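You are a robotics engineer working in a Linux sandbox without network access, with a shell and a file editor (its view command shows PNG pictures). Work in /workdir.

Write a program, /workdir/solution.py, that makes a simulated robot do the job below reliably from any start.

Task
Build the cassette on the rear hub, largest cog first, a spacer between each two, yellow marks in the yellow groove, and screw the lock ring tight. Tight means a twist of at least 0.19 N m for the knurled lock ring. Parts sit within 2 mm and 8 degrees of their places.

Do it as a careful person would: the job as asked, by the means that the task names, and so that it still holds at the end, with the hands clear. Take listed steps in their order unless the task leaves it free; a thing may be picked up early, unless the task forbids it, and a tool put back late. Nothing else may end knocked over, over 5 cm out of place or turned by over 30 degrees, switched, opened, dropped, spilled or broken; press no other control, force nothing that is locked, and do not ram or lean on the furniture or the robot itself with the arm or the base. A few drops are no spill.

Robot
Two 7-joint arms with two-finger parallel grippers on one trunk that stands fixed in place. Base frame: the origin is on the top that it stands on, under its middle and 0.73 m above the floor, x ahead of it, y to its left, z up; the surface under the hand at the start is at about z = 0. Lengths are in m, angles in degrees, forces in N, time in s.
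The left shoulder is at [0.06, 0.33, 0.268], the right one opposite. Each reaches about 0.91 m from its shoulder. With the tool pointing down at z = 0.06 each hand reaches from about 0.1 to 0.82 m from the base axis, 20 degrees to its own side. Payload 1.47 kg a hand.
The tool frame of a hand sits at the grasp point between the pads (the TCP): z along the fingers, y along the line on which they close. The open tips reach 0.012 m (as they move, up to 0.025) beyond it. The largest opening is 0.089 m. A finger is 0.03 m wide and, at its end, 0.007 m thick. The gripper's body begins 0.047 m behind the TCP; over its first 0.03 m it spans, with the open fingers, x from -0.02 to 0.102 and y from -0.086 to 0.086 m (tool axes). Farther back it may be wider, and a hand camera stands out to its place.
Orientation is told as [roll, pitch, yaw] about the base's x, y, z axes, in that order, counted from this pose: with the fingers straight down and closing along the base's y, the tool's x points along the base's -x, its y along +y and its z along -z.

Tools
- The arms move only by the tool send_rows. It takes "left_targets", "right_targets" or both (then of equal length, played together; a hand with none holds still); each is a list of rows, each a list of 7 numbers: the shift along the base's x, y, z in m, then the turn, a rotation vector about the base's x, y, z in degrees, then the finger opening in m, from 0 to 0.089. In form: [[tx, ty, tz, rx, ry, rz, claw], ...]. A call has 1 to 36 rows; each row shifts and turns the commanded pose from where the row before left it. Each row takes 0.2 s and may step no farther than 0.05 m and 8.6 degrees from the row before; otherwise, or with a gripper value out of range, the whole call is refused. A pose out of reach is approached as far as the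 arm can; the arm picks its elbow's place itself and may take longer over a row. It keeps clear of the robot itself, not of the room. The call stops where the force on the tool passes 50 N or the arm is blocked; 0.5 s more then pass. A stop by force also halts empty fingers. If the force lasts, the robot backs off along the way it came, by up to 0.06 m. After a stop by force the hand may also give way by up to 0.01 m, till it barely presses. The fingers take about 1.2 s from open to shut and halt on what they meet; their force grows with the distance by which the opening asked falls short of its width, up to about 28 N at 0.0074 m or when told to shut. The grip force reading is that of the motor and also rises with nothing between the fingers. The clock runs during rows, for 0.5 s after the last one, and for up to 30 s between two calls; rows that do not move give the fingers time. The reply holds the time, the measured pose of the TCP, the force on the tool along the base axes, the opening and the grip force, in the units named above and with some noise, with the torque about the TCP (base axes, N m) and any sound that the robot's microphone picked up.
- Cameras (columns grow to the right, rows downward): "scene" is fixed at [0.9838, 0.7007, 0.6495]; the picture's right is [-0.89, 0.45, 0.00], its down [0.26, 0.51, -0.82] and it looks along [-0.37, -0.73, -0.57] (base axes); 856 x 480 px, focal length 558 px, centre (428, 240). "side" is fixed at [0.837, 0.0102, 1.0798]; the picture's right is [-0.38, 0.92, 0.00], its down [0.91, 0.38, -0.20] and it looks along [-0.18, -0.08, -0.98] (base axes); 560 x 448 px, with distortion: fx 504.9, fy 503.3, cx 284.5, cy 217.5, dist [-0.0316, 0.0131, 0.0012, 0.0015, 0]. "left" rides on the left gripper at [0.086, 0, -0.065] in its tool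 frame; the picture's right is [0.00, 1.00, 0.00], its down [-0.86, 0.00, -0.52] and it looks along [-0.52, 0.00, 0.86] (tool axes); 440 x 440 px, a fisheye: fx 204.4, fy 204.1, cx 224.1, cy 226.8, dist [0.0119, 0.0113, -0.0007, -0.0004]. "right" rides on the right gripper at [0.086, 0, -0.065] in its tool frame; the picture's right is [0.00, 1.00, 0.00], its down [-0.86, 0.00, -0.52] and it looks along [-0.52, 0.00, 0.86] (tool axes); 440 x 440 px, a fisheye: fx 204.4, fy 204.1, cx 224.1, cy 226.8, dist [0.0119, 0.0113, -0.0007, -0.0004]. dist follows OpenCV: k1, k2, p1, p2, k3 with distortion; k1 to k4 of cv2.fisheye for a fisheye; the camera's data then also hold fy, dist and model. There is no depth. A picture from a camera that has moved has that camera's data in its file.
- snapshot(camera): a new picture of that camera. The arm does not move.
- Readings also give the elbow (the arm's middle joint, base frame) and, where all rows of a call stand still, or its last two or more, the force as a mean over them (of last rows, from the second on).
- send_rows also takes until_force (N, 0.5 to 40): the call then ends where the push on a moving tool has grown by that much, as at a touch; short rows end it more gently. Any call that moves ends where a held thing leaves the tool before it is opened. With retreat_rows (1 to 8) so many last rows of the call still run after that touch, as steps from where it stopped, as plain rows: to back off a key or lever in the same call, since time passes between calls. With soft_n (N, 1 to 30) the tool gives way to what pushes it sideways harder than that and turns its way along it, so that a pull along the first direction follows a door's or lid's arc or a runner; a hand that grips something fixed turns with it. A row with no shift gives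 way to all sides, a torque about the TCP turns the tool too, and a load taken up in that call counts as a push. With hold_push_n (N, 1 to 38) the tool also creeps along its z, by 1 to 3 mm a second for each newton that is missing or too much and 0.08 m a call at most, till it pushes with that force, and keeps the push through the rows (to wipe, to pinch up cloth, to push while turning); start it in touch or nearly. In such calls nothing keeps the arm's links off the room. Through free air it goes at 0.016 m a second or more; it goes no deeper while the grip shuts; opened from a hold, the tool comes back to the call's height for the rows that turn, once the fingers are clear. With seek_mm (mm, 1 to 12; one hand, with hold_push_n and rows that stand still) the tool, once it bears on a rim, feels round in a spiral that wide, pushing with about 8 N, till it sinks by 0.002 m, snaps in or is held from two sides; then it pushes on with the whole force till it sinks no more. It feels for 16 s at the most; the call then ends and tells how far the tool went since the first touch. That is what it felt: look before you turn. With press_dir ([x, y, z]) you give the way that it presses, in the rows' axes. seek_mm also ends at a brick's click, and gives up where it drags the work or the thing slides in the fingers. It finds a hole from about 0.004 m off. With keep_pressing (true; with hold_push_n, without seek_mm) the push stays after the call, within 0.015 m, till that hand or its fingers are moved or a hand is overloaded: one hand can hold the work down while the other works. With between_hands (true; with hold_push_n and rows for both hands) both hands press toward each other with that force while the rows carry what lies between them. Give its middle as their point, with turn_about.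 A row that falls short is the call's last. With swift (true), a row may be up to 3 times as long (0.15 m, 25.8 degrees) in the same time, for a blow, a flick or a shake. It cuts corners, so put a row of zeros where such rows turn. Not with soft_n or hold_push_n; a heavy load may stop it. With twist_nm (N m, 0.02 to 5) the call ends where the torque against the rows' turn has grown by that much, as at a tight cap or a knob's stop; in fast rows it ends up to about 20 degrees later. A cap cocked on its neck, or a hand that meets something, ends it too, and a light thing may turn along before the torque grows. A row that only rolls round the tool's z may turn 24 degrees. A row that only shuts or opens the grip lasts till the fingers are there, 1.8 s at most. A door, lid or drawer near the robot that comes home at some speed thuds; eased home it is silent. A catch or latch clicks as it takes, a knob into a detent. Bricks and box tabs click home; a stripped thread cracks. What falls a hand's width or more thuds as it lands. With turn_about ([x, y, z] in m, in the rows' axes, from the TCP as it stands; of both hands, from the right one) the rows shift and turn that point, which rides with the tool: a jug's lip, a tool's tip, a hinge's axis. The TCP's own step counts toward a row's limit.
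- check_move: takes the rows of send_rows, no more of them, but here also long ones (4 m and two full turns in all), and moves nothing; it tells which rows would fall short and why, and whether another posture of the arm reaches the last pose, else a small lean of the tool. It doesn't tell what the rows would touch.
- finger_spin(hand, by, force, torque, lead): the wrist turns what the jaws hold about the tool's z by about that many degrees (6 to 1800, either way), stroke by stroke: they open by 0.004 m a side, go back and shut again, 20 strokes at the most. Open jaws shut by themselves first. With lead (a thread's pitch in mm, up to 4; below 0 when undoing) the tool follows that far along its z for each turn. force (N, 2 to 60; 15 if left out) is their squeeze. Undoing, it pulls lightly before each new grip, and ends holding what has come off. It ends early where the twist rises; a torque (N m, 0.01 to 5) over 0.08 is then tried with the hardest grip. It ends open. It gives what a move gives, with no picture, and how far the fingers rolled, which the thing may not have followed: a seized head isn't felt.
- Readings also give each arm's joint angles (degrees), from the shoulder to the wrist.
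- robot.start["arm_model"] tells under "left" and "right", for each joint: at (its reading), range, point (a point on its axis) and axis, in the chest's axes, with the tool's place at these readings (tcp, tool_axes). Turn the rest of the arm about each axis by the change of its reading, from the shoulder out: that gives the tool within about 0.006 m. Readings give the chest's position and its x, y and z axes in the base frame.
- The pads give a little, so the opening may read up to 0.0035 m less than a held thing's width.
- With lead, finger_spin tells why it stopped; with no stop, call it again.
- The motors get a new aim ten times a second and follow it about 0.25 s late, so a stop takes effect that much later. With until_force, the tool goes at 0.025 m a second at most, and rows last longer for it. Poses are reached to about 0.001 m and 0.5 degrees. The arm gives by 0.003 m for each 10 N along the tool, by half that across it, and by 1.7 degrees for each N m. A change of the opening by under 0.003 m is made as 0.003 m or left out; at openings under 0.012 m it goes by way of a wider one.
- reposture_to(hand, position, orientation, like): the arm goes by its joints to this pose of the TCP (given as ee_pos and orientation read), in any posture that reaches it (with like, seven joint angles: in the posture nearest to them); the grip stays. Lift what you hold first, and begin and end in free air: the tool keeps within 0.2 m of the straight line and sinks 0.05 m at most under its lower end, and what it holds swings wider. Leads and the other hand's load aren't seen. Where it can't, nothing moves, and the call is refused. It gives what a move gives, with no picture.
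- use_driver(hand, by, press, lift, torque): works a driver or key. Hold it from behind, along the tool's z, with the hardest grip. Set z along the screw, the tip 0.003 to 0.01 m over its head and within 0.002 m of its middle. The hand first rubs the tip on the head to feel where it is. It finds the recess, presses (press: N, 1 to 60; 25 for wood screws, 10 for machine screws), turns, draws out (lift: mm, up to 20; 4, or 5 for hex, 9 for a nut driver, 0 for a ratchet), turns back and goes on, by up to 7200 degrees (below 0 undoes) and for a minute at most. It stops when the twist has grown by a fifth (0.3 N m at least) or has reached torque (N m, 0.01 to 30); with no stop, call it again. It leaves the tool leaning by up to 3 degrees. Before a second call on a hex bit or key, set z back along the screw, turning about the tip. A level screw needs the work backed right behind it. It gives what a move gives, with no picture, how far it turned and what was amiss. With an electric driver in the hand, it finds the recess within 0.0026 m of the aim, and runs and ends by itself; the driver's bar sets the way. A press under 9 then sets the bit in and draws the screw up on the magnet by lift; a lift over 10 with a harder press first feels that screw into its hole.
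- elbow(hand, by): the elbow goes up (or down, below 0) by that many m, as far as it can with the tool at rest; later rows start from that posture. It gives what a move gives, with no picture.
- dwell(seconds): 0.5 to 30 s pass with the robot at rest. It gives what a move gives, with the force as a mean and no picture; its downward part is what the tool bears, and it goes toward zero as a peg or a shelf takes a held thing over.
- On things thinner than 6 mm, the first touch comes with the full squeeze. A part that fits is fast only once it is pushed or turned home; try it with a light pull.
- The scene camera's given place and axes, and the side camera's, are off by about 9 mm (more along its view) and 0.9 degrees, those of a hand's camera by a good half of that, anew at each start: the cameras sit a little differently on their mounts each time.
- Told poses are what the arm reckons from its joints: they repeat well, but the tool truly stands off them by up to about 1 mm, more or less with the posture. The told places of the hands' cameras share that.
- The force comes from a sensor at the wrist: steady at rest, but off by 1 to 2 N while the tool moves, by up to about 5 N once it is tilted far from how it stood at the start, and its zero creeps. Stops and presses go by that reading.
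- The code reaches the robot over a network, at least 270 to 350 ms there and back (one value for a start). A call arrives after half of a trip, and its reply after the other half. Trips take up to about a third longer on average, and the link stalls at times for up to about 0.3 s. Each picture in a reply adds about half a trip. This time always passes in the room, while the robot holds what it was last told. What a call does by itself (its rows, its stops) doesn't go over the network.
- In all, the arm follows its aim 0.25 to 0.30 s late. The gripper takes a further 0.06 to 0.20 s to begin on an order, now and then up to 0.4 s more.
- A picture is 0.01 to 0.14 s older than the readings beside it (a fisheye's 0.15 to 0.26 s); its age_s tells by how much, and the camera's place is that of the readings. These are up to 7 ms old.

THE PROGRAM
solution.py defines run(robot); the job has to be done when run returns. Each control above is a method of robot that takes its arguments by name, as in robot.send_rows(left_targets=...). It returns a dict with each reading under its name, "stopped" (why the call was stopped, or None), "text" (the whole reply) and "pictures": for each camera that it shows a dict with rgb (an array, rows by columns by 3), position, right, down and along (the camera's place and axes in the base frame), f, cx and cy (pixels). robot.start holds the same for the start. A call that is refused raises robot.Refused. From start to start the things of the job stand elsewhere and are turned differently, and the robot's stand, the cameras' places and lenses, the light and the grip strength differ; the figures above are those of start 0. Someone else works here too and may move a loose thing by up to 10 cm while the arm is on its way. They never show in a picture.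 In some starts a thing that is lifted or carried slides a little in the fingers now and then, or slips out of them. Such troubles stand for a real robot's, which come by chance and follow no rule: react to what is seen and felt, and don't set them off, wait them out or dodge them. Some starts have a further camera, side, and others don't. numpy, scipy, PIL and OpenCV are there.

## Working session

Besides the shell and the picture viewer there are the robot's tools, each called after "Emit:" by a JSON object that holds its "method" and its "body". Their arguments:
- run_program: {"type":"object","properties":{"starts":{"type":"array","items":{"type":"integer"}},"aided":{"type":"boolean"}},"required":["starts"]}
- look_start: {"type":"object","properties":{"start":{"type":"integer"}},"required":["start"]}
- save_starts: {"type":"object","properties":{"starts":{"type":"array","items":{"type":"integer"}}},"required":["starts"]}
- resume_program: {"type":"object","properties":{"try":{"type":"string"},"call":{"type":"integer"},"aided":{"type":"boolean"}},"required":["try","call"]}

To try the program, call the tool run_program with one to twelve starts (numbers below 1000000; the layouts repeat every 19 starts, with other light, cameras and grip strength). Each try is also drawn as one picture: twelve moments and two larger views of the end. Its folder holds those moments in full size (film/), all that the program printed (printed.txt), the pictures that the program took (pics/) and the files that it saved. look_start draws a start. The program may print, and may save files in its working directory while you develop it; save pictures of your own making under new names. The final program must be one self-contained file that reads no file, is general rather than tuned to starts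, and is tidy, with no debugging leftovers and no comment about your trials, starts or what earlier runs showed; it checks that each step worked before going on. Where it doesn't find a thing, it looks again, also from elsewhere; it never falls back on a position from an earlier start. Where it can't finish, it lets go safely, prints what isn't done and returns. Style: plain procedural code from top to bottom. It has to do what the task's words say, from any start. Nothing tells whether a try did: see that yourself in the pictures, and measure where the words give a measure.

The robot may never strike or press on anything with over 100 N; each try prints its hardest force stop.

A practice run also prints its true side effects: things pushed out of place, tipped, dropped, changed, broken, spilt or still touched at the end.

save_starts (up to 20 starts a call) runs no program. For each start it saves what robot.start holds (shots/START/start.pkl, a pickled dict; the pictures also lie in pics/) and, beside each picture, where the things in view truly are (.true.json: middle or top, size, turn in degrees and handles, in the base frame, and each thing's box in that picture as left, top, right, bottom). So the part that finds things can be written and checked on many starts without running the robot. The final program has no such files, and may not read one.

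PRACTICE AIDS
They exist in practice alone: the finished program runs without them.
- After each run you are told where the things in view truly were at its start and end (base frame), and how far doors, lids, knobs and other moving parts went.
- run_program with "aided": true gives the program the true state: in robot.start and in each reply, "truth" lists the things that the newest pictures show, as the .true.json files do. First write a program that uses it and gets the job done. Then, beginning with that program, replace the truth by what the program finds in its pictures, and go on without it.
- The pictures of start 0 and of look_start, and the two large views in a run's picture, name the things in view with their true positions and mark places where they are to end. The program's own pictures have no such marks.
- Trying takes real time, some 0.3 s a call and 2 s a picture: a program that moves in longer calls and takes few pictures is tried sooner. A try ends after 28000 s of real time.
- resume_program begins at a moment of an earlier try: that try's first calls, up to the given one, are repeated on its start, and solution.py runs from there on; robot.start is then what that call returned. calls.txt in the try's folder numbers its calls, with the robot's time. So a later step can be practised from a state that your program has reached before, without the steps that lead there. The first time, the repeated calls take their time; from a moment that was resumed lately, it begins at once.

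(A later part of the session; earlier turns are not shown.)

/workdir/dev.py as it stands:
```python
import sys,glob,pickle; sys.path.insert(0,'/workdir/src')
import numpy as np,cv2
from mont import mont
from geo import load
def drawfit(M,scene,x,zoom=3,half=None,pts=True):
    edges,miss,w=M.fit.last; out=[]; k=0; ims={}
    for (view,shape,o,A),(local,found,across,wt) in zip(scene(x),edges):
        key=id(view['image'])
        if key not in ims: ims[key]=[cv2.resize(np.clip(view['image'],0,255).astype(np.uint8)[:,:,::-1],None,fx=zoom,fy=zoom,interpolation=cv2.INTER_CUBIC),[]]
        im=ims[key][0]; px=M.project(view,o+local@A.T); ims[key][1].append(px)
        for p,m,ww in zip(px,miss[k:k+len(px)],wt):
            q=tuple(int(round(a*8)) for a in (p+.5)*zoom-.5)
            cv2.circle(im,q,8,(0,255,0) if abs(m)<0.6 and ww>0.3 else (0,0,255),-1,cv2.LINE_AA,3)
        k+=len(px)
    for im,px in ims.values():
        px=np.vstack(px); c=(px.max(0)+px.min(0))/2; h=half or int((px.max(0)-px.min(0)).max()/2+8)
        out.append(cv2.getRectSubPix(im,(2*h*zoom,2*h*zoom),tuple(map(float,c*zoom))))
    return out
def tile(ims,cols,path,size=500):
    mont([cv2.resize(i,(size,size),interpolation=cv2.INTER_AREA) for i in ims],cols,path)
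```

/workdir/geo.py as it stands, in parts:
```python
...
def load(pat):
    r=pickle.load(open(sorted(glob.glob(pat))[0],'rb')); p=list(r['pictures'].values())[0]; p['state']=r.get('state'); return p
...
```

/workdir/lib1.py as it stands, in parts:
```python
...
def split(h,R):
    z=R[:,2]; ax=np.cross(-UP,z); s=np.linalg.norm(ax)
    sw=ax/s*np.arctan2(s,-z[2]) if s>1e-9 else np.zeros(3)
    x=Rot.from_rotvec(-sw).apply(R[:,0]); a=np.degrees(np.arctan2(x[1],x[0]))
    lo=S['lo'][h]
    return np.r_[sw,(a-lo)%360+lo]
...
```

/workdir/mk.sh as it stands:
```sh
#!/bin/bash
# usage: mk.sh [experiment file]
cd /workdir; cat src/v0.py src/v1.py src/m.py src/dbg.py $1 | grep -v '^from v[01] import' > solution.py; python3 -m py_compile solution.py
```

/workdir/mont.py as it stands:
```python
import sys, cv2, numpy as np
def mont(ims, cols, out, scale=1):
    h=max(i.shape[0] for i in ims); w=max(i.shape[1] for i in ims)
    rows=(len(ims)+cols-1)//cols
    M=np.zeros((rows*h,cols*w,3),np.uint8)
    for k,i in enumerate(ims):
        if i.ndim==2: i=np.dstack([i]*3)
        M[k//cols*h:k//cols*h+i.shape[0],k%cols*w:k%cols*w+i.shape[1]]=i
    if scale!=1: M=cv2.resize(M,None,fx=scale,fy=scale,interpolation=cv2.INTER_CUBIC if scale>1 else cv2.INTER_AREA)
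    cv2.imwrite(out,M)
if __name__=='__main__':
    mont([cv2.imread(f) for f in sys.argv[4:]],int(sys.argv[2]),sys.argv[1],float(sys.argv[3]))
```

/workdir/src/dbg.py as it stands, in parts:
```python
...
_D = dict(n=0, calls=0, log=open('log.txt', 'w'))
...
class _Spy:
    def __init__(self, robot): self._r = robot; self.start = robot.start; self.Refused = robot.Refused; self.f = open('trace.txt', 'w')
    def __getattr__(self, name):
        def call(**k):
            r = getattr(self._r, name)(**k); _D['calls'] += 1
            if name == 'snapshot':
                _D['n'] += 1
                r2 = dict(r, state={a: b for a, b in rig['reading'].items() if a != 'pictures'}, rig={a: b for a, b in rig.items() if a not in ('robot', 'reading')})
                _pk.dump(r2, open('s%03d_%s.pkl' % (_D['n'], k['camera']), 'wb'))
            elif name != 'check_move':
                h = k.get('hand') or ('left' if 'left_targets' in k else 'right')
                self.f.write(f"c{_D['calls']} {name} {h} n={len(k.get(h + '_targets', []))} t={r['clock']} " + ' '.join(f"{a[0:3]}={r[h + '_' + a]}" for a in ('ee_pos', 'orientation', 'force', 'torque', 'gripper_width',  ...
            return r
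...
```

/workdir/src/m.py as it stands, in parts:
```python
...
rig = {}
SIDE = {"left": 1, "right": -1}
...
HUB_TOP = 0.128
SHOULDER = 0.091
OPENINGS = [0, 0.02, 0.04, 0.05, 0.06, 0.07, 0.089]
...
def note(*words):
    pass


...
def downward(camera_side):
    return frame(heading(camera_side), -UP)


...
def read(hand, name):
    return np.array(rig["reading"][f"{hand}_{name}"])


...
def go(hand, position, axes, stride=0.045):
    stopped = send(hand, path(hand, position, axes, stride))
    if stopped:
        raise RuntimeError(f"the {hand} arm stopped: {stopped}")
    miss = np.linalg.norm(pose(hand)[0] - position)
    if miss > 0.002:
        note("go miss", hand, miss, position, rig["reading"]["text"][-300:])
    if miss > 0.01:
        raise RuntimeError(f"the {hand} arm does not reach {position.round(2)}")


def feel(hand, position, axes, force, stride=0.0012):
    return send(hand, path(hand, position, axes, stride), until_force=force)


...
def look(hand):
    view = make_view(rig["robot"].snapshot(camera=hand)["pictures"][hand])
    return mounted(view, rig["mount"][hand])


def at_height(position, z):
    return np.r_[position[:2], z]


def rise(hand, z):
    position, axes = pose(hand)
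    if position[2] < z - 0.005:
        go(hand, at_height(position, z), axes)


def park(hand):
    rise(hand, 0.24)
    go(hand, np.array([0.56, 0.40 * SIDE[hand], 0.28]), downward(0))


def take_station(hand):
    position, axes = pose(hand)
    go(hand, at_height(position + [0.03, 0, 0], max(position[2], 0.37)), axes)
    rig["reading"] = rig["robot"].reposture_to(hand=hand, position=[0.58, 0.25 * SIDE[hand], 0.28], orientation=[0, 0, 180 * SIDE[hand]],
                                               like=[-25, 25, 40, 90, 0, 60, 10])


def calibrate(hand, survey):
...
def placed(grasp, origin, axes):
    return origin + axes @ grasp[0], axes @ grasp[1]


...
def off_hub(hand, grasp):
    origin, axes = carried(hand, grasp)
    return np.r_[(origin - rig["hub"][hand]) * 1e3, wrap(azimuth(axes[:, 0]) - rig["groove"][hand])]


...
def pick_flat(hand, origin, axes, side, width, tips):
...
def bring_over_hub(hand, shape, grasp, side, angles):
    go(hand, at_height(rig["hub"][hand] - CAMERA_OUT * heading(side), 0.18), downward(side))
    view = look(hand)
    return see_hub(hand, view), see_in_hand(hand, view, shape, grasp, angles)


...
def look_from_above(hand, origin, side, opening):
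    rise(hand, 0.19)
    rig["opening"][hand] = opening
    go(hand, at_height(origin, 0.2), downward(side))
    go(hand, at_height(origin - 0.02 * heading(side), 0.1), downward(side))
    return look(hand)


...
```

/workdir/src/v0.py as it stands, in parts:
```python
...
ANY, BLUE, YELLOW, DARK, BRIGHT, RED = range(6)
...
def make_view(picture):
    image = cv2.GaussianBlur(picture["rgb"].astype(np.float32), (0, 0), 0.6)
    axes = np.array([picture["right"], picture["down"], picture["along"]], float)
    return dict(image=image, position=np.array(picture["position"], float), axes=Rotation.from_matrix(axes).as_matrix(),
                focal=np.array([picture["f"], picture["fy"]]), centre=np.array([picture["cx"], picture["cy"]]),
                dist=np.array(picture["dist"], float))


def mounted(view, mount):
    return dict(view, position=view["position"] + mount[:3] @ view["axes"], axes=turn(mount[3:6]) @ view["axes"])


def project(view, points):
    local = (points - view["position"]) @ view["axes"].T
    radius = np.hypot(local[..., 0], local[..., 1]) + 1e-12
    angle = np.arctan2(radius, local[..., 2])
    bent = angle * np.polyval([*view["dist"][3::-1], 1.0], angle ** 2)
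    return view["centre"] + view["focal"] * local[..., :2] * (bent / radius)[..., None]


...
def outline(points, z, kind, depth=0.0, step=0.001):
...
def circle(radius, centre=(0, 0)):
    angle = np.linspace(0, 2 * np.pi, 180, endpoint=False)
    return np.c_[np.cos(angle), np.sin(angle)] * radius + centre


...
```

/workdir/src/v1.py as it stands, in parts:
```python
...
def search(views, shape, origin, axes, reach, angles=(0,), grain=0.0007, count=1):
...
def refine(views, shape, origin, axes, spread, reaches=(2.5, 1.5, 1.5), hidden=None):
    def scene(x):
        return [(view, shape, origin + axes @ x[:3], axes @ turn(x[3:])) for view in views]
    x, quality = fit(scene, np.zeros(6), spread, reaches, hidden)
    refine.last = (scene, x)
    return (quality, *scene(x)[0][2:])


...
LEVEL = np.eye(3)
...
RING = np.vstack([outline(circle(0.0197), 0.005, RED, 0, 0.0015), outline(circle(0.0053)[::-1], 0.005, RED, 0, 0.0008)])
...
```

```bash
cd /workdir && python3 - <<'E'
s=open('src/dbg.py').read()
s=s.replace('''self.f.write(f"c{_D['calls']} {name} {h} n={len(k.get(h + '_targets', []))} t={r['clock']} "''','''_pk.dump((name, k, {a: b for a, b in r.items() if a not in ('pictures', 'truth')}), self.g); self.g.flush()
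                self.f.write(f"c{_D['calls']} {name} {h} n={len(k.get(h + '_targets', []))} t={r['clock']} "''')
s=s.replace("self.f = open('trace.txt', 'w')","self.f = open('trace.txt', 'w'); self.g = open('calls.pkl', 'wb')")
open('src/dbg.py','w').write(s)
s=open('src/m.py').read()
s=s.replace("SHOULDER = 0.091","SHOULDER = 0.092")
s=s.replace("""note("go miss", hand, miss, position, rig["reading"]["text"][-300:])""","""note("go miss", hand, miss, position)""")
open('src/m.py','w').write(s)
E
cat > e.py <<'E'
def experiment(robot):
    rig.update(robot=robot, reading=robot.start, opening=dict.fromkeys(SIDE, 0.089), mount=dict.fromkeys(SIDE, np.zeros(6)), hub={}, groove={}, places={})
    take_station("right"); park("right")
    take_station("left"); survey=look("left")
    calibrate("left", survey)
    survey=mounted(survey, rig["mount"]["left"])
    origin = search([survey], RING, np.array([0.55, 0.28, 0.0115]), LEVEL, 0.25, grain=0.0015)[0][1]
    view = look_from_above("left", origin, 90, 0.056)
    score, origin, axes = search([view], RING, origin, LEVEL, 0.02)[0]
    quality, origin, axes = refine([view], RING, origin, axes, [0.002, 0.002, 0.0005, 0.1, 0.1, 0.001])
    note("ring", score, quality, origin*1e3)
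    grasp = pick_flat("left", origin, LEVEL, 90, 0.039, 0.009)
    hub, grasp = bring_over_hub("left", RING, grasp, 0, (0,))
    axes = downward(0) @ grasp[1].T
    go("left", *placed(grasp, at_height(hub, 0.16), axes))
    go("left", *placed(grasp, at_height(hub, 0.146), axes), 0.004)
    note("before", off_hub("left", grasp))
    st = feel("left", *placed(grasp, at_height(hub, 0.132), axes), 4)
    note("after", off_hub("left", grasp), read("left","force"), st)
    look("left")
    for k in range(4):
        rig["reading"] = robot.finger_spin(hand="left", by=720, lead=1.0, torque=0.35)
        note("spin", off_hub("left", grasp), read("left","force"), read("left","torque"), [l for l in rig["reading"]["text"].split("\n") if not l.startswith(("left_","right_","chest"))], list(rig["reading"]))
        look("left")
    rig["opening"]["left"]=0.06
    rise("left",0.22)
    look("left")
E
./mk.sh e.py
```

```text
(no output)
```

Emit:
{"method": "run_program", "body": {"starts": [0,7], "aided": true}}

```text
start 0: the program ran to its end; ended at 167 s after 39 calls; force stops 0; side effects: none; picture: runs/012_start0/film.png
truly, at the start (base frame, m): rear hub middle [0.543, 0.049, 0.068], turned 93.0 degrees; twenty eight tooth cog middle [0.437, -0.306, 0.067], turned -88.0 degrees; twenty four tooth cog middle [0.489, -0.305, 0.059], turned -88.0 degrees; twenty one tooth cog middle [0.645, -0.3, 0.053], turned -88.0 degrees; eighteen tooth cog middle [0.541, -0.303, 0.047], turned -88.0 degrees; sixteen tooth cog middle [0.593, -0.301, 0.043], turned -88.0 degrees; fourteen tooth cog middle [0.445, -0.176, 0.022], turned 127.0 degrees; thirteen tooth cog middle [0.629, -0.17, 0.022], turned 42.0 degrees; twelve tooth cog middle [0.537, -0.173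, 0.022], turned 162.0 degrees; cassette spacer middle [0.638, 0.207, 0.023], turned 94.0 degrees; cassette spacer middle [0.633, 0.287, 0.023], turned 94.0 degrees; cassette spacer middle [0.627, 0.367, 0.023], turned 94.0 degrees; cassette spacer middle [0.559, 0.201, 0.023], turned 94.0 degrees; cassette spacer middle [0.553, 0.281, 0.023], turned 94.0 degrees; cassette spacer middle [0.547, 0.361, 0.023], turned 94.0 degrees; cassette spacer middle [0.479, 0.196, 0.023], turned 94.0 degrees
truly, at the end (base frame, m): rear hub middle [0.543, 0.049, 0.068], turned 93.0 degrees; twenty eight tooth cog middle [0.437, -0.306, 0.067], turned -88.0 degrees; twenty four tooth cog middle [0.489, -0.305, 0.059], turned -88.0 degrees; twenty one tooth cog middle [0.645, -0.3, 0.053], turned -88.0 degrees; eighteen tooth cog middle [0.541, -0.303, 0.047], turned -88.0 degrees; sixteen tooth cog middle [0.593, -0.301, 0.043], turned -88.0 degrees; fourteen tooth cog middle [0.445, -0.176, 0.022], turned 127.0 degrees; thirteen tooth cog middle [0.629, -0.17, 0.022], turned 42.0 degrees; twelve tooth cog middle [0.537, -0.173, 0.022], turned 162.0 degrees; cassette spacer middle [0.638, 0.207, 0.023], turned 94.0 degrees; cassette spacer middle [0.633, 0.287, 0.023], turned 94.0 degrees; cassette spacer middle [0.627, 0.367, 0.023], turned 94.0 degrees; cassette spacer middle [0.559, 0.201, 0.023], turned 94.0 degrees; cassette spacer middle [0.553, 0.281, 0.023], turned 94.0 degrees; cassette spacer middle [0.547, 0.361, 0.023], turned 94.0 degrees; cassette spacer middle [0.479, 0.196, 0.023], turned 94.0 degrees

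start 7: the program ran to its end; ended at 177 s after 39 calls; force stops 0; side effects: none; picture: runs/012_start7/film.png
truly, at the start (base frame, m): rear hub middle [0.424, -0.015, 0.068], turned 82.0 degrees; twenty eight tooth cog middle [0.385, -0.3, 0.067], turned -93.0 degrees; twenty four tooth cog middle [0.437, -0.303, 0.059], turned -93.0 degrees; twenty one tooth cog middle [0.592, -0.31, 0.053], turned -93.0 degrees; eighteen tooth cog middle [0.488, -0.305, 0.047], turned -93.0 degrees; sixteen tooth cog middle [0.54, -0.308, 0.043], turned -93.0 degrees; fourteen tooth cog middle [0.403, -0.171, 0.022], turned 122.0 degrees; thirteen tooth cog middle [0.587, -0.18, 0.022], turned 37.0 degrees; twelve tooth cog middle [0.495, -0.175, 0.022], turned 157.0 degrees; cassette spacer middle [0.551, 0.122, 0.023], turned 87.0 degrees; cassette spacer middle [0.556, 0.202, 0.023], turned 87.0 degrees; cassette spacer middle [0.561, 0.282, 0.023], turned 87.0 degrees; cassette spacer middle [0.472, 0.127, 0.023], turned 87.0 degrees; cassette spacer middle [0.476, 0.207, 0.023], turned 87.0 degrees; cassette spacer middle [0.481, 0.287, 0.023], turned 87.0 degrees; cassette spacer middle [0.392, 0.132, 0.023], turned 87.0 degrees
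truly, at the end (base frame, m): rear hub middle [0.424, -0.015, 0.068], turned 82.0 degrees; twenty eight tooth cog middle [0.385, -0.3, 0.067], turned -93.0 degrees; twenty four tooth cog middle [0.437, -0.303, 0.059], turned -93.0 degrees; twenty one tooth cog middle [0.592, -0.31, 0.053], turned -93.0 degrees; eighteen tooth cog middle [0.488, -0.305, 0.047], turned -93.0 degrees; sixteen tooth cog middle [0.54, -0.308, 0.043], turned -93.0 degrees; fourteen tooth cog middle [0.403, -0.171, 0.022], turned 122.0 degrees; thirteen tooth cog middle [0.587, -0.18, 0.022], turned 37.0 degrees; twelve tooth cog middle [0.495, -0.175, 0.022], turned 157.0 degrees; cassette spacer middle [0.551, 0.122, 0.023], turned 87.0 degrees; cassette spacer middle [0.556, 0.202, 0.023], turned 87.0 degrees; cassette spacer middle [0.561, 0.282, 0.023], turned 87.0 degrees; cassette spacer middle [0.472, 0.127, 0.023], turned 87.0 degrees; cassette spacer middle [0.476, 0.207, 0.023], turned 87.0 degrees; cassette spacer middle [0.481, 0.287, 0.023], turned 87.0 degrees; cassette spacer middle [0.392, 0.132, 0.023], turned 87.0 degrees
```

```bash
cd /workdir && cat runs/012_start0/log.txt | cut -c1-900; echo; cat runs/012_start7/log.txt | cut -c1-600; cat > cmd.py <<'E'
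import pickle,sys,numpy as np
np.set_printoptions(precision=2,suppress=True,linewidth=200)
def calls(d):
    f=open(d+'/calls.pkl','rb'); out=[]
    while True:
        try: out.append(pickle.load(f))
        except EOFError: return out
if __name__=='__main__':
  for d in sys.argv[1:]:
    cmd={}
    for name,k,r in calls(d):
        h=k.get('hand') or ('left' if 'left_targets' in k else 'right')
        p=np.array(r[h+'_ee_pos'])
        if name=='send_rows' and h in cmd and not r['stopped']:
            s=np.array(k[h+'_targets'])[:,:3].sum(0); cmd[h]=cmd[h]+s
            print(h,(s*1e3).round(),'meas-cmd',(p-cmd[h])*1e3,'meas-prevmeas-shift',(p-last[h]-s)*1e3)
        else: cmd[h]=np.array(k['position']) if name=='reposture_to' else p; print(name,r['stopped'])
        last=dict(left=np.array(r['left_ee_pos']),right=np.array(r['right_ee_pos']))
E
python3 cmd.py runs/012_start0
```

```text
[26s c13 p4] go miss left 0.00205 [0.55 0.05 0.18]
[26s c14 p5] cal left 0.817 0.879 [ 0.16  1.84  1.44  0.03  0.13 -0.24] [543.83  50.22   0.  ] 3.00
[33s c16 p5] go miss left 0.00227 [0.47 0.32 0.2 ]
[34s c18 p6] ring 0.915 0.756 [470.22 315.29  11.65]
[40s c21 p6] picked 0.04 [0.  0.6 0.3]
[47s c25 p7] hub left 1.00 [-0.96  0.15 -0.  ]
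[47s c25 p7] in hand 0.519 0.574 [-0.53 -1.39 -0.37] [ 0.13 -1.5   0.01]
[50s c27 p7] before [ -0.84   0.58 146.72 -93.3 ]
[54s c28 p7] after [ -1.14   0.07 133.42 -93.2 ] [-1.2  0.4  2.7] None
[98s c30 p8] spin [  1.6   -2.24 131.64  86.7 ] [-0.6  0.4  0.1] [-0.06 -0.09  0.  ] ['clock: 98.3', 'fingers rolled: 720.0', 'strokes: 5'] ['stopped', 'text', 'clock', 'left_ee_pos', 'left_orientation', 'left_force', 'left_mean force', 'left_torque', 'left_gripper_width', 'left_finger_force', 'left_joint angles', 'left_elbow', 'right_ee_pos', 'right_orientation', 'right_force', 'right_mean force', 'right_torque', 'right_gripper_width', 'right_finger_force', 'right_joint angles', 'right_elbow', 'chest position', 'chest axes', 'fingers rolled', 'strokes', 'truth', 'pictures']
[137s c32 p9] spin [  0.83  -1.26 131.14 122.8 ] [-0.4  0.3  0.6] [-0.05 -0.06  0.01] ['clock: 137.3', 'fingers rolled: 362.0', 'strokes: 4', 'stopped: the twist at the wrist rose to the torque asked for'] ['stopped', 'text', 'clock', 'left_ee_pos', 'left_orientation', 'left_force', 'left_mean force', 'left_torque', 'left_gripper_width', 'left_finger_force', 'left_joint angles', 'left_elbow', 'right_ee_pos', 'right_orientation', 'right_force', 'right_mean force', 'right_torque', 'right_gripper_width', 'right_finger_force', 'right_joint angles', 'right_elbow', 'chest position', 'chest axes', 'fingers rolled', 'strokes', 'truth', 'pictures']
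[151s c34 p10] spin [  1.16  -1.06 130.94 121.7 ] [-0.7  0.1  0.7] [-0.02 -0.11  0.01] ['clock: 150.7', 'fingers rolled: 1.0', 'strokes: 2', 'stopped: the twist at the wrist rose to the torque asked for'] ['stopped', 'text', 'clock', 'left_ee_pos', 'left_orientation', 'left_force', 'left_mean force', 'left_torque', 'left_gripper_width', 'left_finger_force', 'left_joint angles', 'left_elbow', 'right_ee_pos', 'right_orientation', 'right_force', 'right_mean force', 'right_torque', 'right_gripper_width', 'right_finger_force', 'right_joint angles', 'right_elbow', 'chest position', 'chest axes', 'fingers rolled', 'strokes', 'truth', 'pictures']
[164s c36 p11] spin [  0.82  -1.33 130.83 120.6 ] [-0.6  0.3  0.6] [-0.04 -0.1   0.  ] ['clock: 164.1', 'fingers rolled: 0.0', 'strokes: 2', 'stopped: the twist at the wrist rose to the torque asked for'] ['stopped', 'text', 'clock', 'left_ee_pos', 'left_orientation', 'left_force', 'left_mean force', 'left_torque', 'left_gripper_width', 'left_finger_force', 'left_joint angles', 'left_elbow', 'right_ee_pos', 'right_orientation', 'right_force', 'right_mean force', 'right_torque', 'right_gripper_width', 'right_finger_force', 'right_joint angles', 'right_elbow', 'chest position', 'chest axes', 'fingers rolled', 'strokes', 'truth', 'pictures']
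[166s c39 p13] real 156.44

[27s c14 p5] cal left 0.768 0.791 [-3.21  5.12 -4.62 -0.17 -0.3  -0.63] [423.42 -15.46   0.  ] -7.96
[36s c18 p6] ring 0.861 0.878 [398.04 250.53  11.56]
[41s c21 p6] picked 0.04 [ 0.2 -0.1  0.2]
[48s c25 p7] hub left 1.00 [-0.93 -0.24  0.  ]
[48s c25 p7] in hand 0.503 0.52 [-1.62  0.82 -0.13] [-0.08 -1.11 -0.  ]
[51s c27 p7] before [ -1.43   0.13 144.48 -82.04]
[54s c28 p7] after [ -1.05   0.02 136.69 -81.54] [-0.6  0.2  0. ] stopped in row 11 (left hand): the force on the tool changed by as much as was asked; the commanded pose now lies on the row's line, as far along as the tool got
[97s c30 p8] spin [  2.43  -0.11 136.19  97.96] [-0.1  0.4  0. ] [-0.06 -0.02  0.  ] ['clock: 97.3', 'fingers rolled: 720.0', 'strokes: 5'] ['stopped', 'text', 'clock', 'left_ee_pos', 'left_orientation', 'left_force', 'left_mean force', 'left_torque', 'left_gripper_width', 'left_finger_force', 'left_joint angles', 'left_elbow', 'right_ee_pos', 'right_orientation', 'right_force', 'right_mean force', 'right_torque', 'right_gripper_width', 'right_finger_force', 'right_joint angles', 'right_elbow', 'chest position', 'chest axes', 'fingers rolled', 'strokes', 'truth', 'pictures']
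[147s c32 p9] spin [  1.85   1.92 135.7  147.56] [ 0.1  0.4 -0.1] [-0.05  0.02 -0.01] ['clock: 147.4', 'fingers rolled: 499.0', 'strokes: 5', 'stopped: the twist at the wrist rose to the torque asked for'] ['stopped', 'text', 'clock', 'left_ee_pos', 'left_orientation', 'left_force', 'left_mean force', 'left_torque', 'left_gripper_width', 'left_finger_force', 'left_joint angles', 'left_elbow', 'right_ee_pos', 'right_orientation', 'right_force', 'right_mean force', 'right_torque', 'right_gripper_width', 'right_finger_force', 'right_joint angles', 'right_elbow', 'chest position', 'chest axes', 'f
[161s c34 p10] spin [  2.12   1.51 135.7  133.56] [0.1 0.4 0.2] [-0.06  0.02  0.  ] ['clock: 161.2', 'fingers rolled: 1.0', 'strokes: 2', 'stopped: the twist at the wrist rose to the torque asked for'] ['stopped', 'text', 'clock', 'left_ee_pos', 'left_orientation', 'left_force', 'left_mean force', 'left_torque', 'left_gripper_width', 'left_finger_force', 'left_joint angles', 'left_elbow', 'right_ee_pos', 'right_orientation', 'right_force', 'right_mean force', 'right_torque', 'right_gripper_width', 'right_finger_force', 'right_joint angles', 'right_elbow', 'chest position', 'chest axes', 'finge
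[175s c36 p11] spin [  2.29   1.7  135.5  132.26] [0.3 0.2 0.1] [-0.03  0.05 -0.01] ['clock: 174.6', 'fingers rolled: 1.0', 'strokes: 2', 'stopped: the twist at the wrist rose to the torque asked for'] ['stopped', 'text', 'clock', 'left_ee_pos', 'left_orientation', 'left_force', 'left_mean force', 'left_torque', 'left_gripper_width', 'left_finger_force', 'left_joint angles', 'left_elbow', 'right_ee_pos', 'right_orientation', 'right_force', 'right_mean force', 'right_torque', 'right_gripper_width', 'right_finger_force', 'right_joint angles', 'right_elbow', 'chest position', 'chest axes', 'finge
[176s c39 p13] real 163.06
send_rows None
reposture_to None
right [ -20. -150.    0.] meas-cmd [-0.7 -0.4 -0. ] meas-prevmeas-shift [-1.  -0.2  0.3]
send_rows None
reposture_to None
left [-103. -200.  -40.] meas-cmd [ 0.3  0.3 -0.8] meas-prevmeas-shift [ 0.1 -0.1 -1. ]
left [ 70.   0. -59.] meas-cmd [ 0.1 -0.9 -0.5] meas-prevmeas-shift [-0.2 -1.2  0.3]
left [ 0.  1. -0.] meas-cmd [-0.1 -0.5  0.6] meas-prevmeas-shift [-0.2  0.4  1.1]
left [ 0. -0. -1.] meas-cmd [-0.4  0.6 -1.1] meas-prevmeas-shift [-0.3  1.1 -1.7]
left [ 0.  0. 12.] meas-cmd [-0.8  0.9 -0.8] meas-prevmeas-shift [-0.4  0.3  0.3]
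left [-76. 265.  10.] meas-cmd [ 0.7 -0.6 -1.6] meas-prevmeas-shift [ 1.5 -1.5 -0.8]
left [ -1. -18. -99.] meas-cmd [ 0.6 -0.5 -1.7] meas-prevmeas-shift [-0.1  0.1 -0.1]
left [ -0.  19. -55.] meas-cmd [ 0.48 -1.49 -2.35] meas-prevmeas-shift [-0.12 -0.99 -0.65]
left [  0.   1. -11.] meas-cmd [ 1.06 -0.49 -1.4 ] meas-prevmeas-shift [0.58 1.01 0.95]
left [0. 0. 0.] meas-cmd [ 0.26 -0.39 -1.9 ] meas-prevmeas-shift [-0.8  0.1 -0.5]
left [ 0. -1. 15.] meas-cmd [ 0.34 -0.88 -1.75] meas-prevmeas-shift [ 0.08 -0.49  0.15]
left [ -0.   0. 142.] meas-cmd [ 0.62 -1.38 -1.65] meas-prevmeas-shift [ 0.28 -0.49  0.1 ]
left [ -13. -265.  -10.] meas-cmd [ 0.1  -1.9  -0.95] meas-prevmeas-shift [-0.53 -0.52  0.7 ]
left [87. -0.  1.] meas-cmd [-0.05 -1.77 -2.33] meas-prevmeas-shift [-0.14  0.13 -1.38]
left [  0.  -0. -13.] meas-cmd [ 0.11 -1.34 -1.62] meas-prevmeas-shift [0.16 0.43 0.72]
left [ -0.  -0. -15.] meas-cmd [-0.03 -1.42 -0.2 ] meas-prevmeas-shift [-0.14 -0.07  1.42]
finger_spin None
finger_spin the twist at the wrist rose to the torque asked for
finger_spin the twist at the wrist rose to the torque asked for
finger_spin the twist at the wrist rose to the torque asked for
left [ 0.  0. 67.] meas-cmd [-0.4  0.1 -0.3] meas-prevmeas-shift [-0.4  0.1 -0.3]
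```

View /workdir/runs/012_start7/film.png

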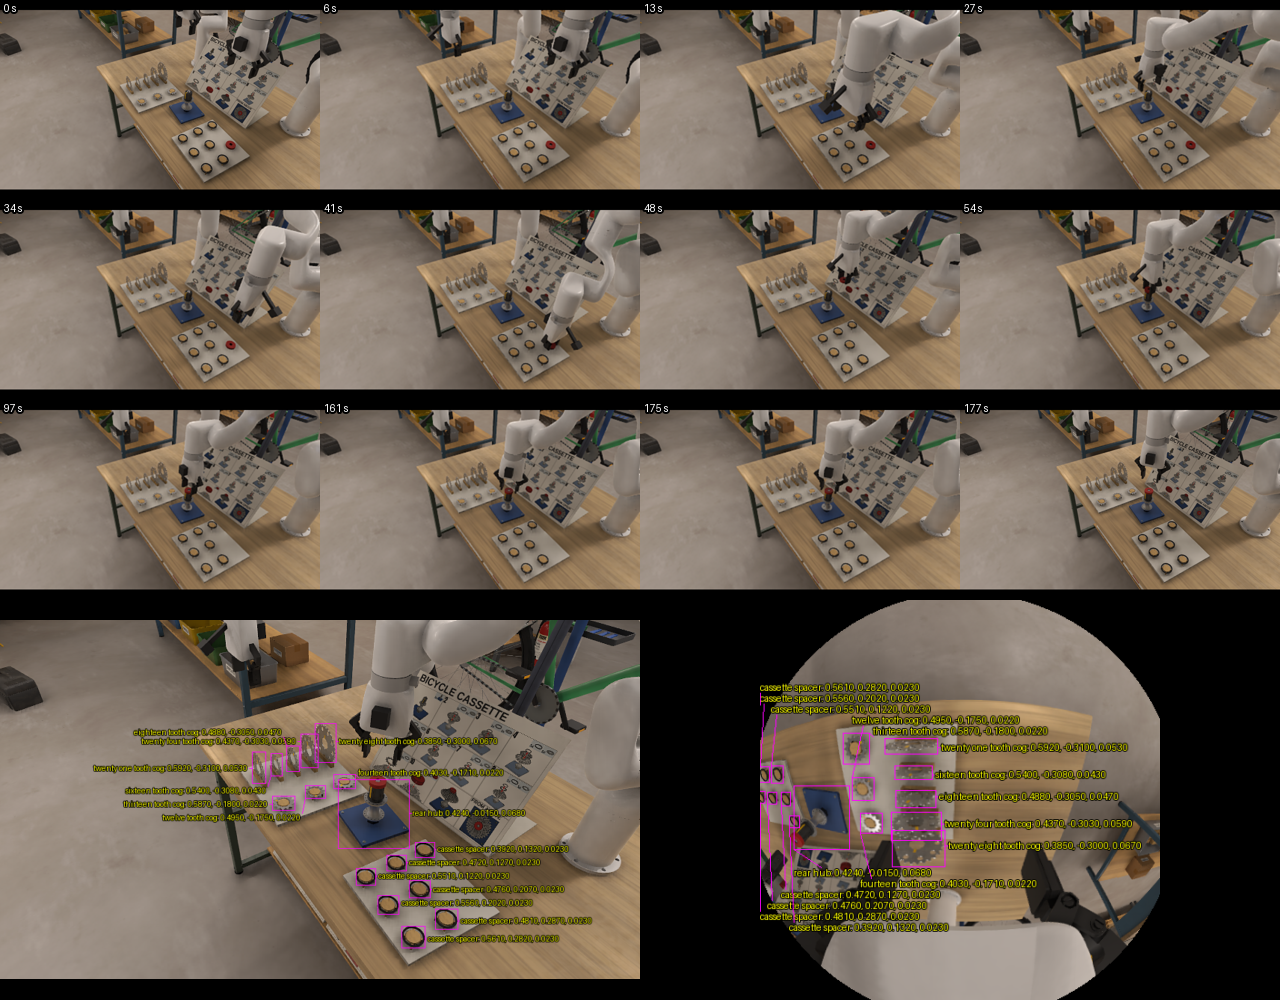

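```bash
cd /workdir && cat geo.py | head -30; cat > t.py <<'E'
from dev import *
import pickle
from v1 import *
import v0
ims=[]
for d in ('runs/012_start0','runs/012_start7'):
    for f in ('s006','s007','s008','s009','s013'):
        r=pickle.load(open(f'{d}/{f}_left.pkl','rb')); v=mounted(make_view(r['pictures']['left']),r['rig']['mount']['left'])
        p=np.array(r['state']['left_ee_pos']); hub=r['rig']['hub']['left']
        c={'s006':np.r_[p[0],p[1]+0.02,0.012],'s007':p-[0,0,0.022]}.get(f,np.r_[hub[:2],0.133])
        px=project(v,c); im=r['pictures']['left']['rgb'][:,:,::-1].copy()
        ims.append(cv2.resize(cv2.getRectSubPix(im,(110,110),tuple(map(float,px))),(380,380),interpolation=cv2.INTER_CUBIC))
        if f in('s009','s013'):
            best=max((search([v],RING,np.r_[hub[:2],z],LEVEL,0.003)[0] for z in np.arange(0.126,0.145,0.002)),key=lambda t:t[0])
            q,o,A=refine([v],RING,np.r_[hub[:2],best[1][2]],LEVEL,[0.0003,0.0003,0.004,0.01,0.01,0.01],(5,3,2,1.5))
            print(d,f,best[0],q,(o-hub)*1e3)
tile(ims,5,'v/a.png',380)
E
python3 t.py
```

```text
import numpy as np, cv2, pickle, glob
def load(pat):
    r=pickle.load(open(sorted(glob.glob(pat))[0],'rb')); p=list(r['pictures'].values())[0]; p['state']=r.get('state'); return p
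def project(p,X):
    A=np.array([p['right'],p['down'],p['along']]); c=(np.asarray(X)-p['position'])@A.T
    r=np.hypot(c[...,0],c[...,1])+1e-12
    if p.get('model')=='fisheye':
        t=np.arctan2(r,c[...,2]); k=p['dist']; s=t*(1+k[0]*t**2+k[1]*t**4+k[2]*t**6+k[3]*t**8)/r
    else: s=1/c[...,2]
    return np.stack([p['cx']+p['f']*s*c[...,0],p['cy']+p.get('fy',p['f'])*s*c[...,1]],-1)
def rect(p,o,u,v,half,res,gam=1):
    g=np.arange(-half,half+res/2,res); U,V=np.meshgrid(g,g)
    uv=project(p,np.array(o)+U[...,None]*np.array(u)+V[...,None]*np.array(v)).astype(np.float32)
    im=cv2.remap(p['rgb'],uv[...,0],uv[...,1],cv2.INTER_CUBIC)
    return ((im[:,:,::-1]/255.)**gam*255).astype(np.uint8)
def grid(im,res,step=0.005):
    im=im.copy(); n=im.shape[0]; c=n//2
    for k in range(-30,31):
        x=int(round(c+k*step/res))
        if 0<=x<n:
            im[:8 if k else 20,x]=(0,0,255); im[x,:8 if k else 20]=(0,0,255); im[::10,x]=(0,0,255); im[x,::10]=(0,0,255)
    return im
runs/012_start0 s009 0.6826291680335999 0.49325910210609436 [-1.86023176e-02 -1.61874872e-01  1.33189019e+02]
runs/012_start0 s013 0.8752620816230774 0.6227099299430847 [-7.91830200e-02  4.75921270e-02  1.31898529e+02]
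runs/012_start7 s009 0.5667285919189453 0.5198784470558167 [ 5.24795357e-03 -4.05793944e-02  1.33219423e+02]
runs/012_start7 s013 0.8364002108573914 0.577235758304596 [-1.57018756e-02 -1.00750122e-01  1.30264320e+02]
```

View /workdir/v/a.png

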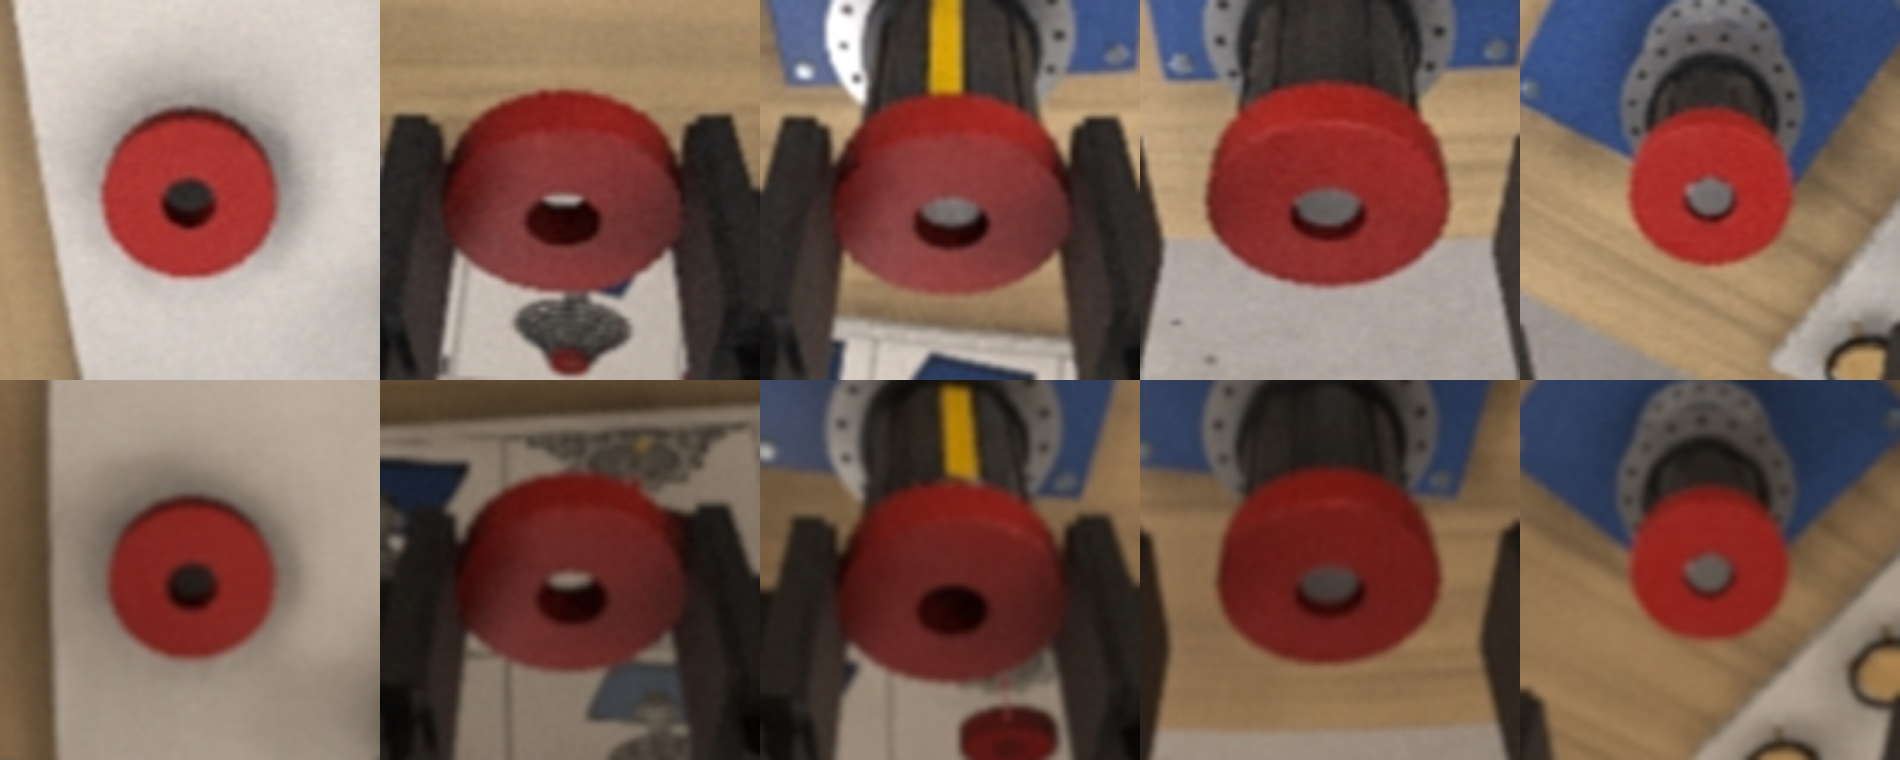

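```bash
cd /workdir && cat > t.py <<'E'
from dev import *
import pickle
from v1 import *
import v0
for d in ('runs/012_start0','runs/012_start7'):
  for R,H,h in ((0.0197,0,0.0053),(0.020,0.008,0.0055),(0.020,0.009,0.006),(0.020,0.010,0.006),(0.020,0.009,0.0055)):
    S=np.vstack([outline(circle(R), 0.005, RED, H, 0.0015), outline(circle(h)[::-1], 0.005, RED, 0, 0.0008)])
    out=[]
    for f in ('s006','s007','s008','s009','s013'):
        r=pickle.load(open(f'{d}/{f}_left.pkl','rb')); v=mounted(make_view(r['pictures']['left']),r['rig']['mount']['left'])
        p=np.array(r['state']['left_ee_pos']); hub=r['rig']['hub']['left']
        c={'s006':np.r_[p[0],p[1]+0.02,0.012],'s007':p-[0,0,0.022]}.get(f,np.r_[hub[:2],0.133])
        s,o,A=search([v],S,c,LEVEL,0.008)[0]
        q,o,A=refine([v],S,o,LEVEL,[0.003,0.003,0.004,0.01,0.01,0.01],(5,3,2,1.5))
        out.append('%.2f %.2f %s'%(s,q,np.round((o-np.r_[(hub if f>'s007' else p)[:2],p[2] if f=='s007' else 0])*1e3+[0,0,5],1)))
    print(R,H,h,*out,sep=' | ')
E
python3 t.py
```

```text
0.0197 | 0 | 0.0053 | 0.92 0.85 [-0.1 19.9 18.3] | 0.52 0.52 [ -0.6   0.9 -15.8] | 0.47 0.39 [ -1.1  -0.4 139.6] | 0.68 0.58 [ -0.3  -0.5 138.4] | 0.86 0.61 [ -0.7  -0.3 137.8]
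0.02 | 0.008 | 0.0055 | 0.92 0.61 [-0.2 17.9 14.8] | 0.55 0.66 [ -1.    1.1 -16.4] | 0.50 0.57 [ -0.9  -0.3 139.5] | 0.68 0.68 [ -0.   -0.3 138.1] | 0.88 0.92 [  0.3   0.3 136. ]
0.02 | 0.009 | 0.006 | 0.92 0.82 [-0.2 17.8 14.8] | 0.56 0.77 [ -2.2   1.  -17.1] | 0.52 0.59 [-2.400e+00 -1.000e-01  1.385e+02] | 0.68 0.74 [  2.2  -0.4 136.5] | 0.88 1.00 [  0.9   0.8 134.9]
0.02 | 0.01 | 0.006 | 0.92 0.81 [-0.2 17.8 14.7] | 0.56 0.79 [ -3.5   1.1 -18.1] | 0.52 0.69 [ -3.   -0.2 138.1] | 0.68 0.89 [  2.8  -0.4 136. ] | 0.88 1.00 [  1.4   1.1 134.2]
0.02 | 0.009 | 0.0055 | 0.92 0.61 [-0.2 17.9 14.8] | 0.55 0.67 [ -2.1   0.9 -17.1] | 0.50 0.56 [ -1.7  -0.4 138.9] | 0.68 0.76 [  1.4  -0.5 136.9] | 0.88 0.91 [  0.9   0.7 135.1]
0.0197 | 0 | 0.0053 | 0.86 0.89 [ 0.4 18.3 17.4] | 0.51 0.48 [ -1.4  -0.3 -16.4] | 0.40 0.51 [ -1.2  -0.2 141.9] | 0.56 0.52 [  0.6  -0.2 137.5] | 0.83 0.59 [ -1.   -1.  137.2]
0.02 | 0.008 | 0.0055 | 0.86 0.76 [ 0.5 16.4 13.8] | 0.52 0.59 [ -1.4  -0.2 -16.7] | 0.44 0.50 [ -1.9  -0.3 141.1] | 0.57 0.68 [  0.7  -0.2 137.3] | 0.84 0.83 [ -0.2  -0.3 135.3]
0.02 | 0.009 | 0.006 | 0.86 0.80 [ 0.6 16.1 13.3] | 0.52 0.64 [ -2.8  -0.3 -17.8] | 0.46 0.58 [ -2.4  -0.3 140.8] | 0.56 0.74 [  1.8  -0.2 136.4] | 0.84 0.99 [  0.5   0.2 134.2]
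0.02 | 0.01 | 0.006 | 0.86 0.79 [ 0.6 16.2 13.3] | 0.52 0.65 [ -4.   -0.3 -18.7] | 0.46 0.64 [ -3.   -0.2 140.4] | 0.56 0.87 [ 3.100e+00 -1.000e-01  1.354e+02] | 0.84 0.99 [  0.9   0.4 133.7]
0.02 | 0.009 | 0.0055 | 0.86 0.75 [ 0.5 16.7 14.1] | 0.52 0.60 [ -2.7  -0.3 -17.6] | 0.44 0.58 [ -2.   -0.3 141. ] | 0.57 0.75 [ 1.700e+00 -1.000e-01  1.364e+02] | 0.84 0.90 [4.000e-01 1.000e-01 1.344e+02]
```

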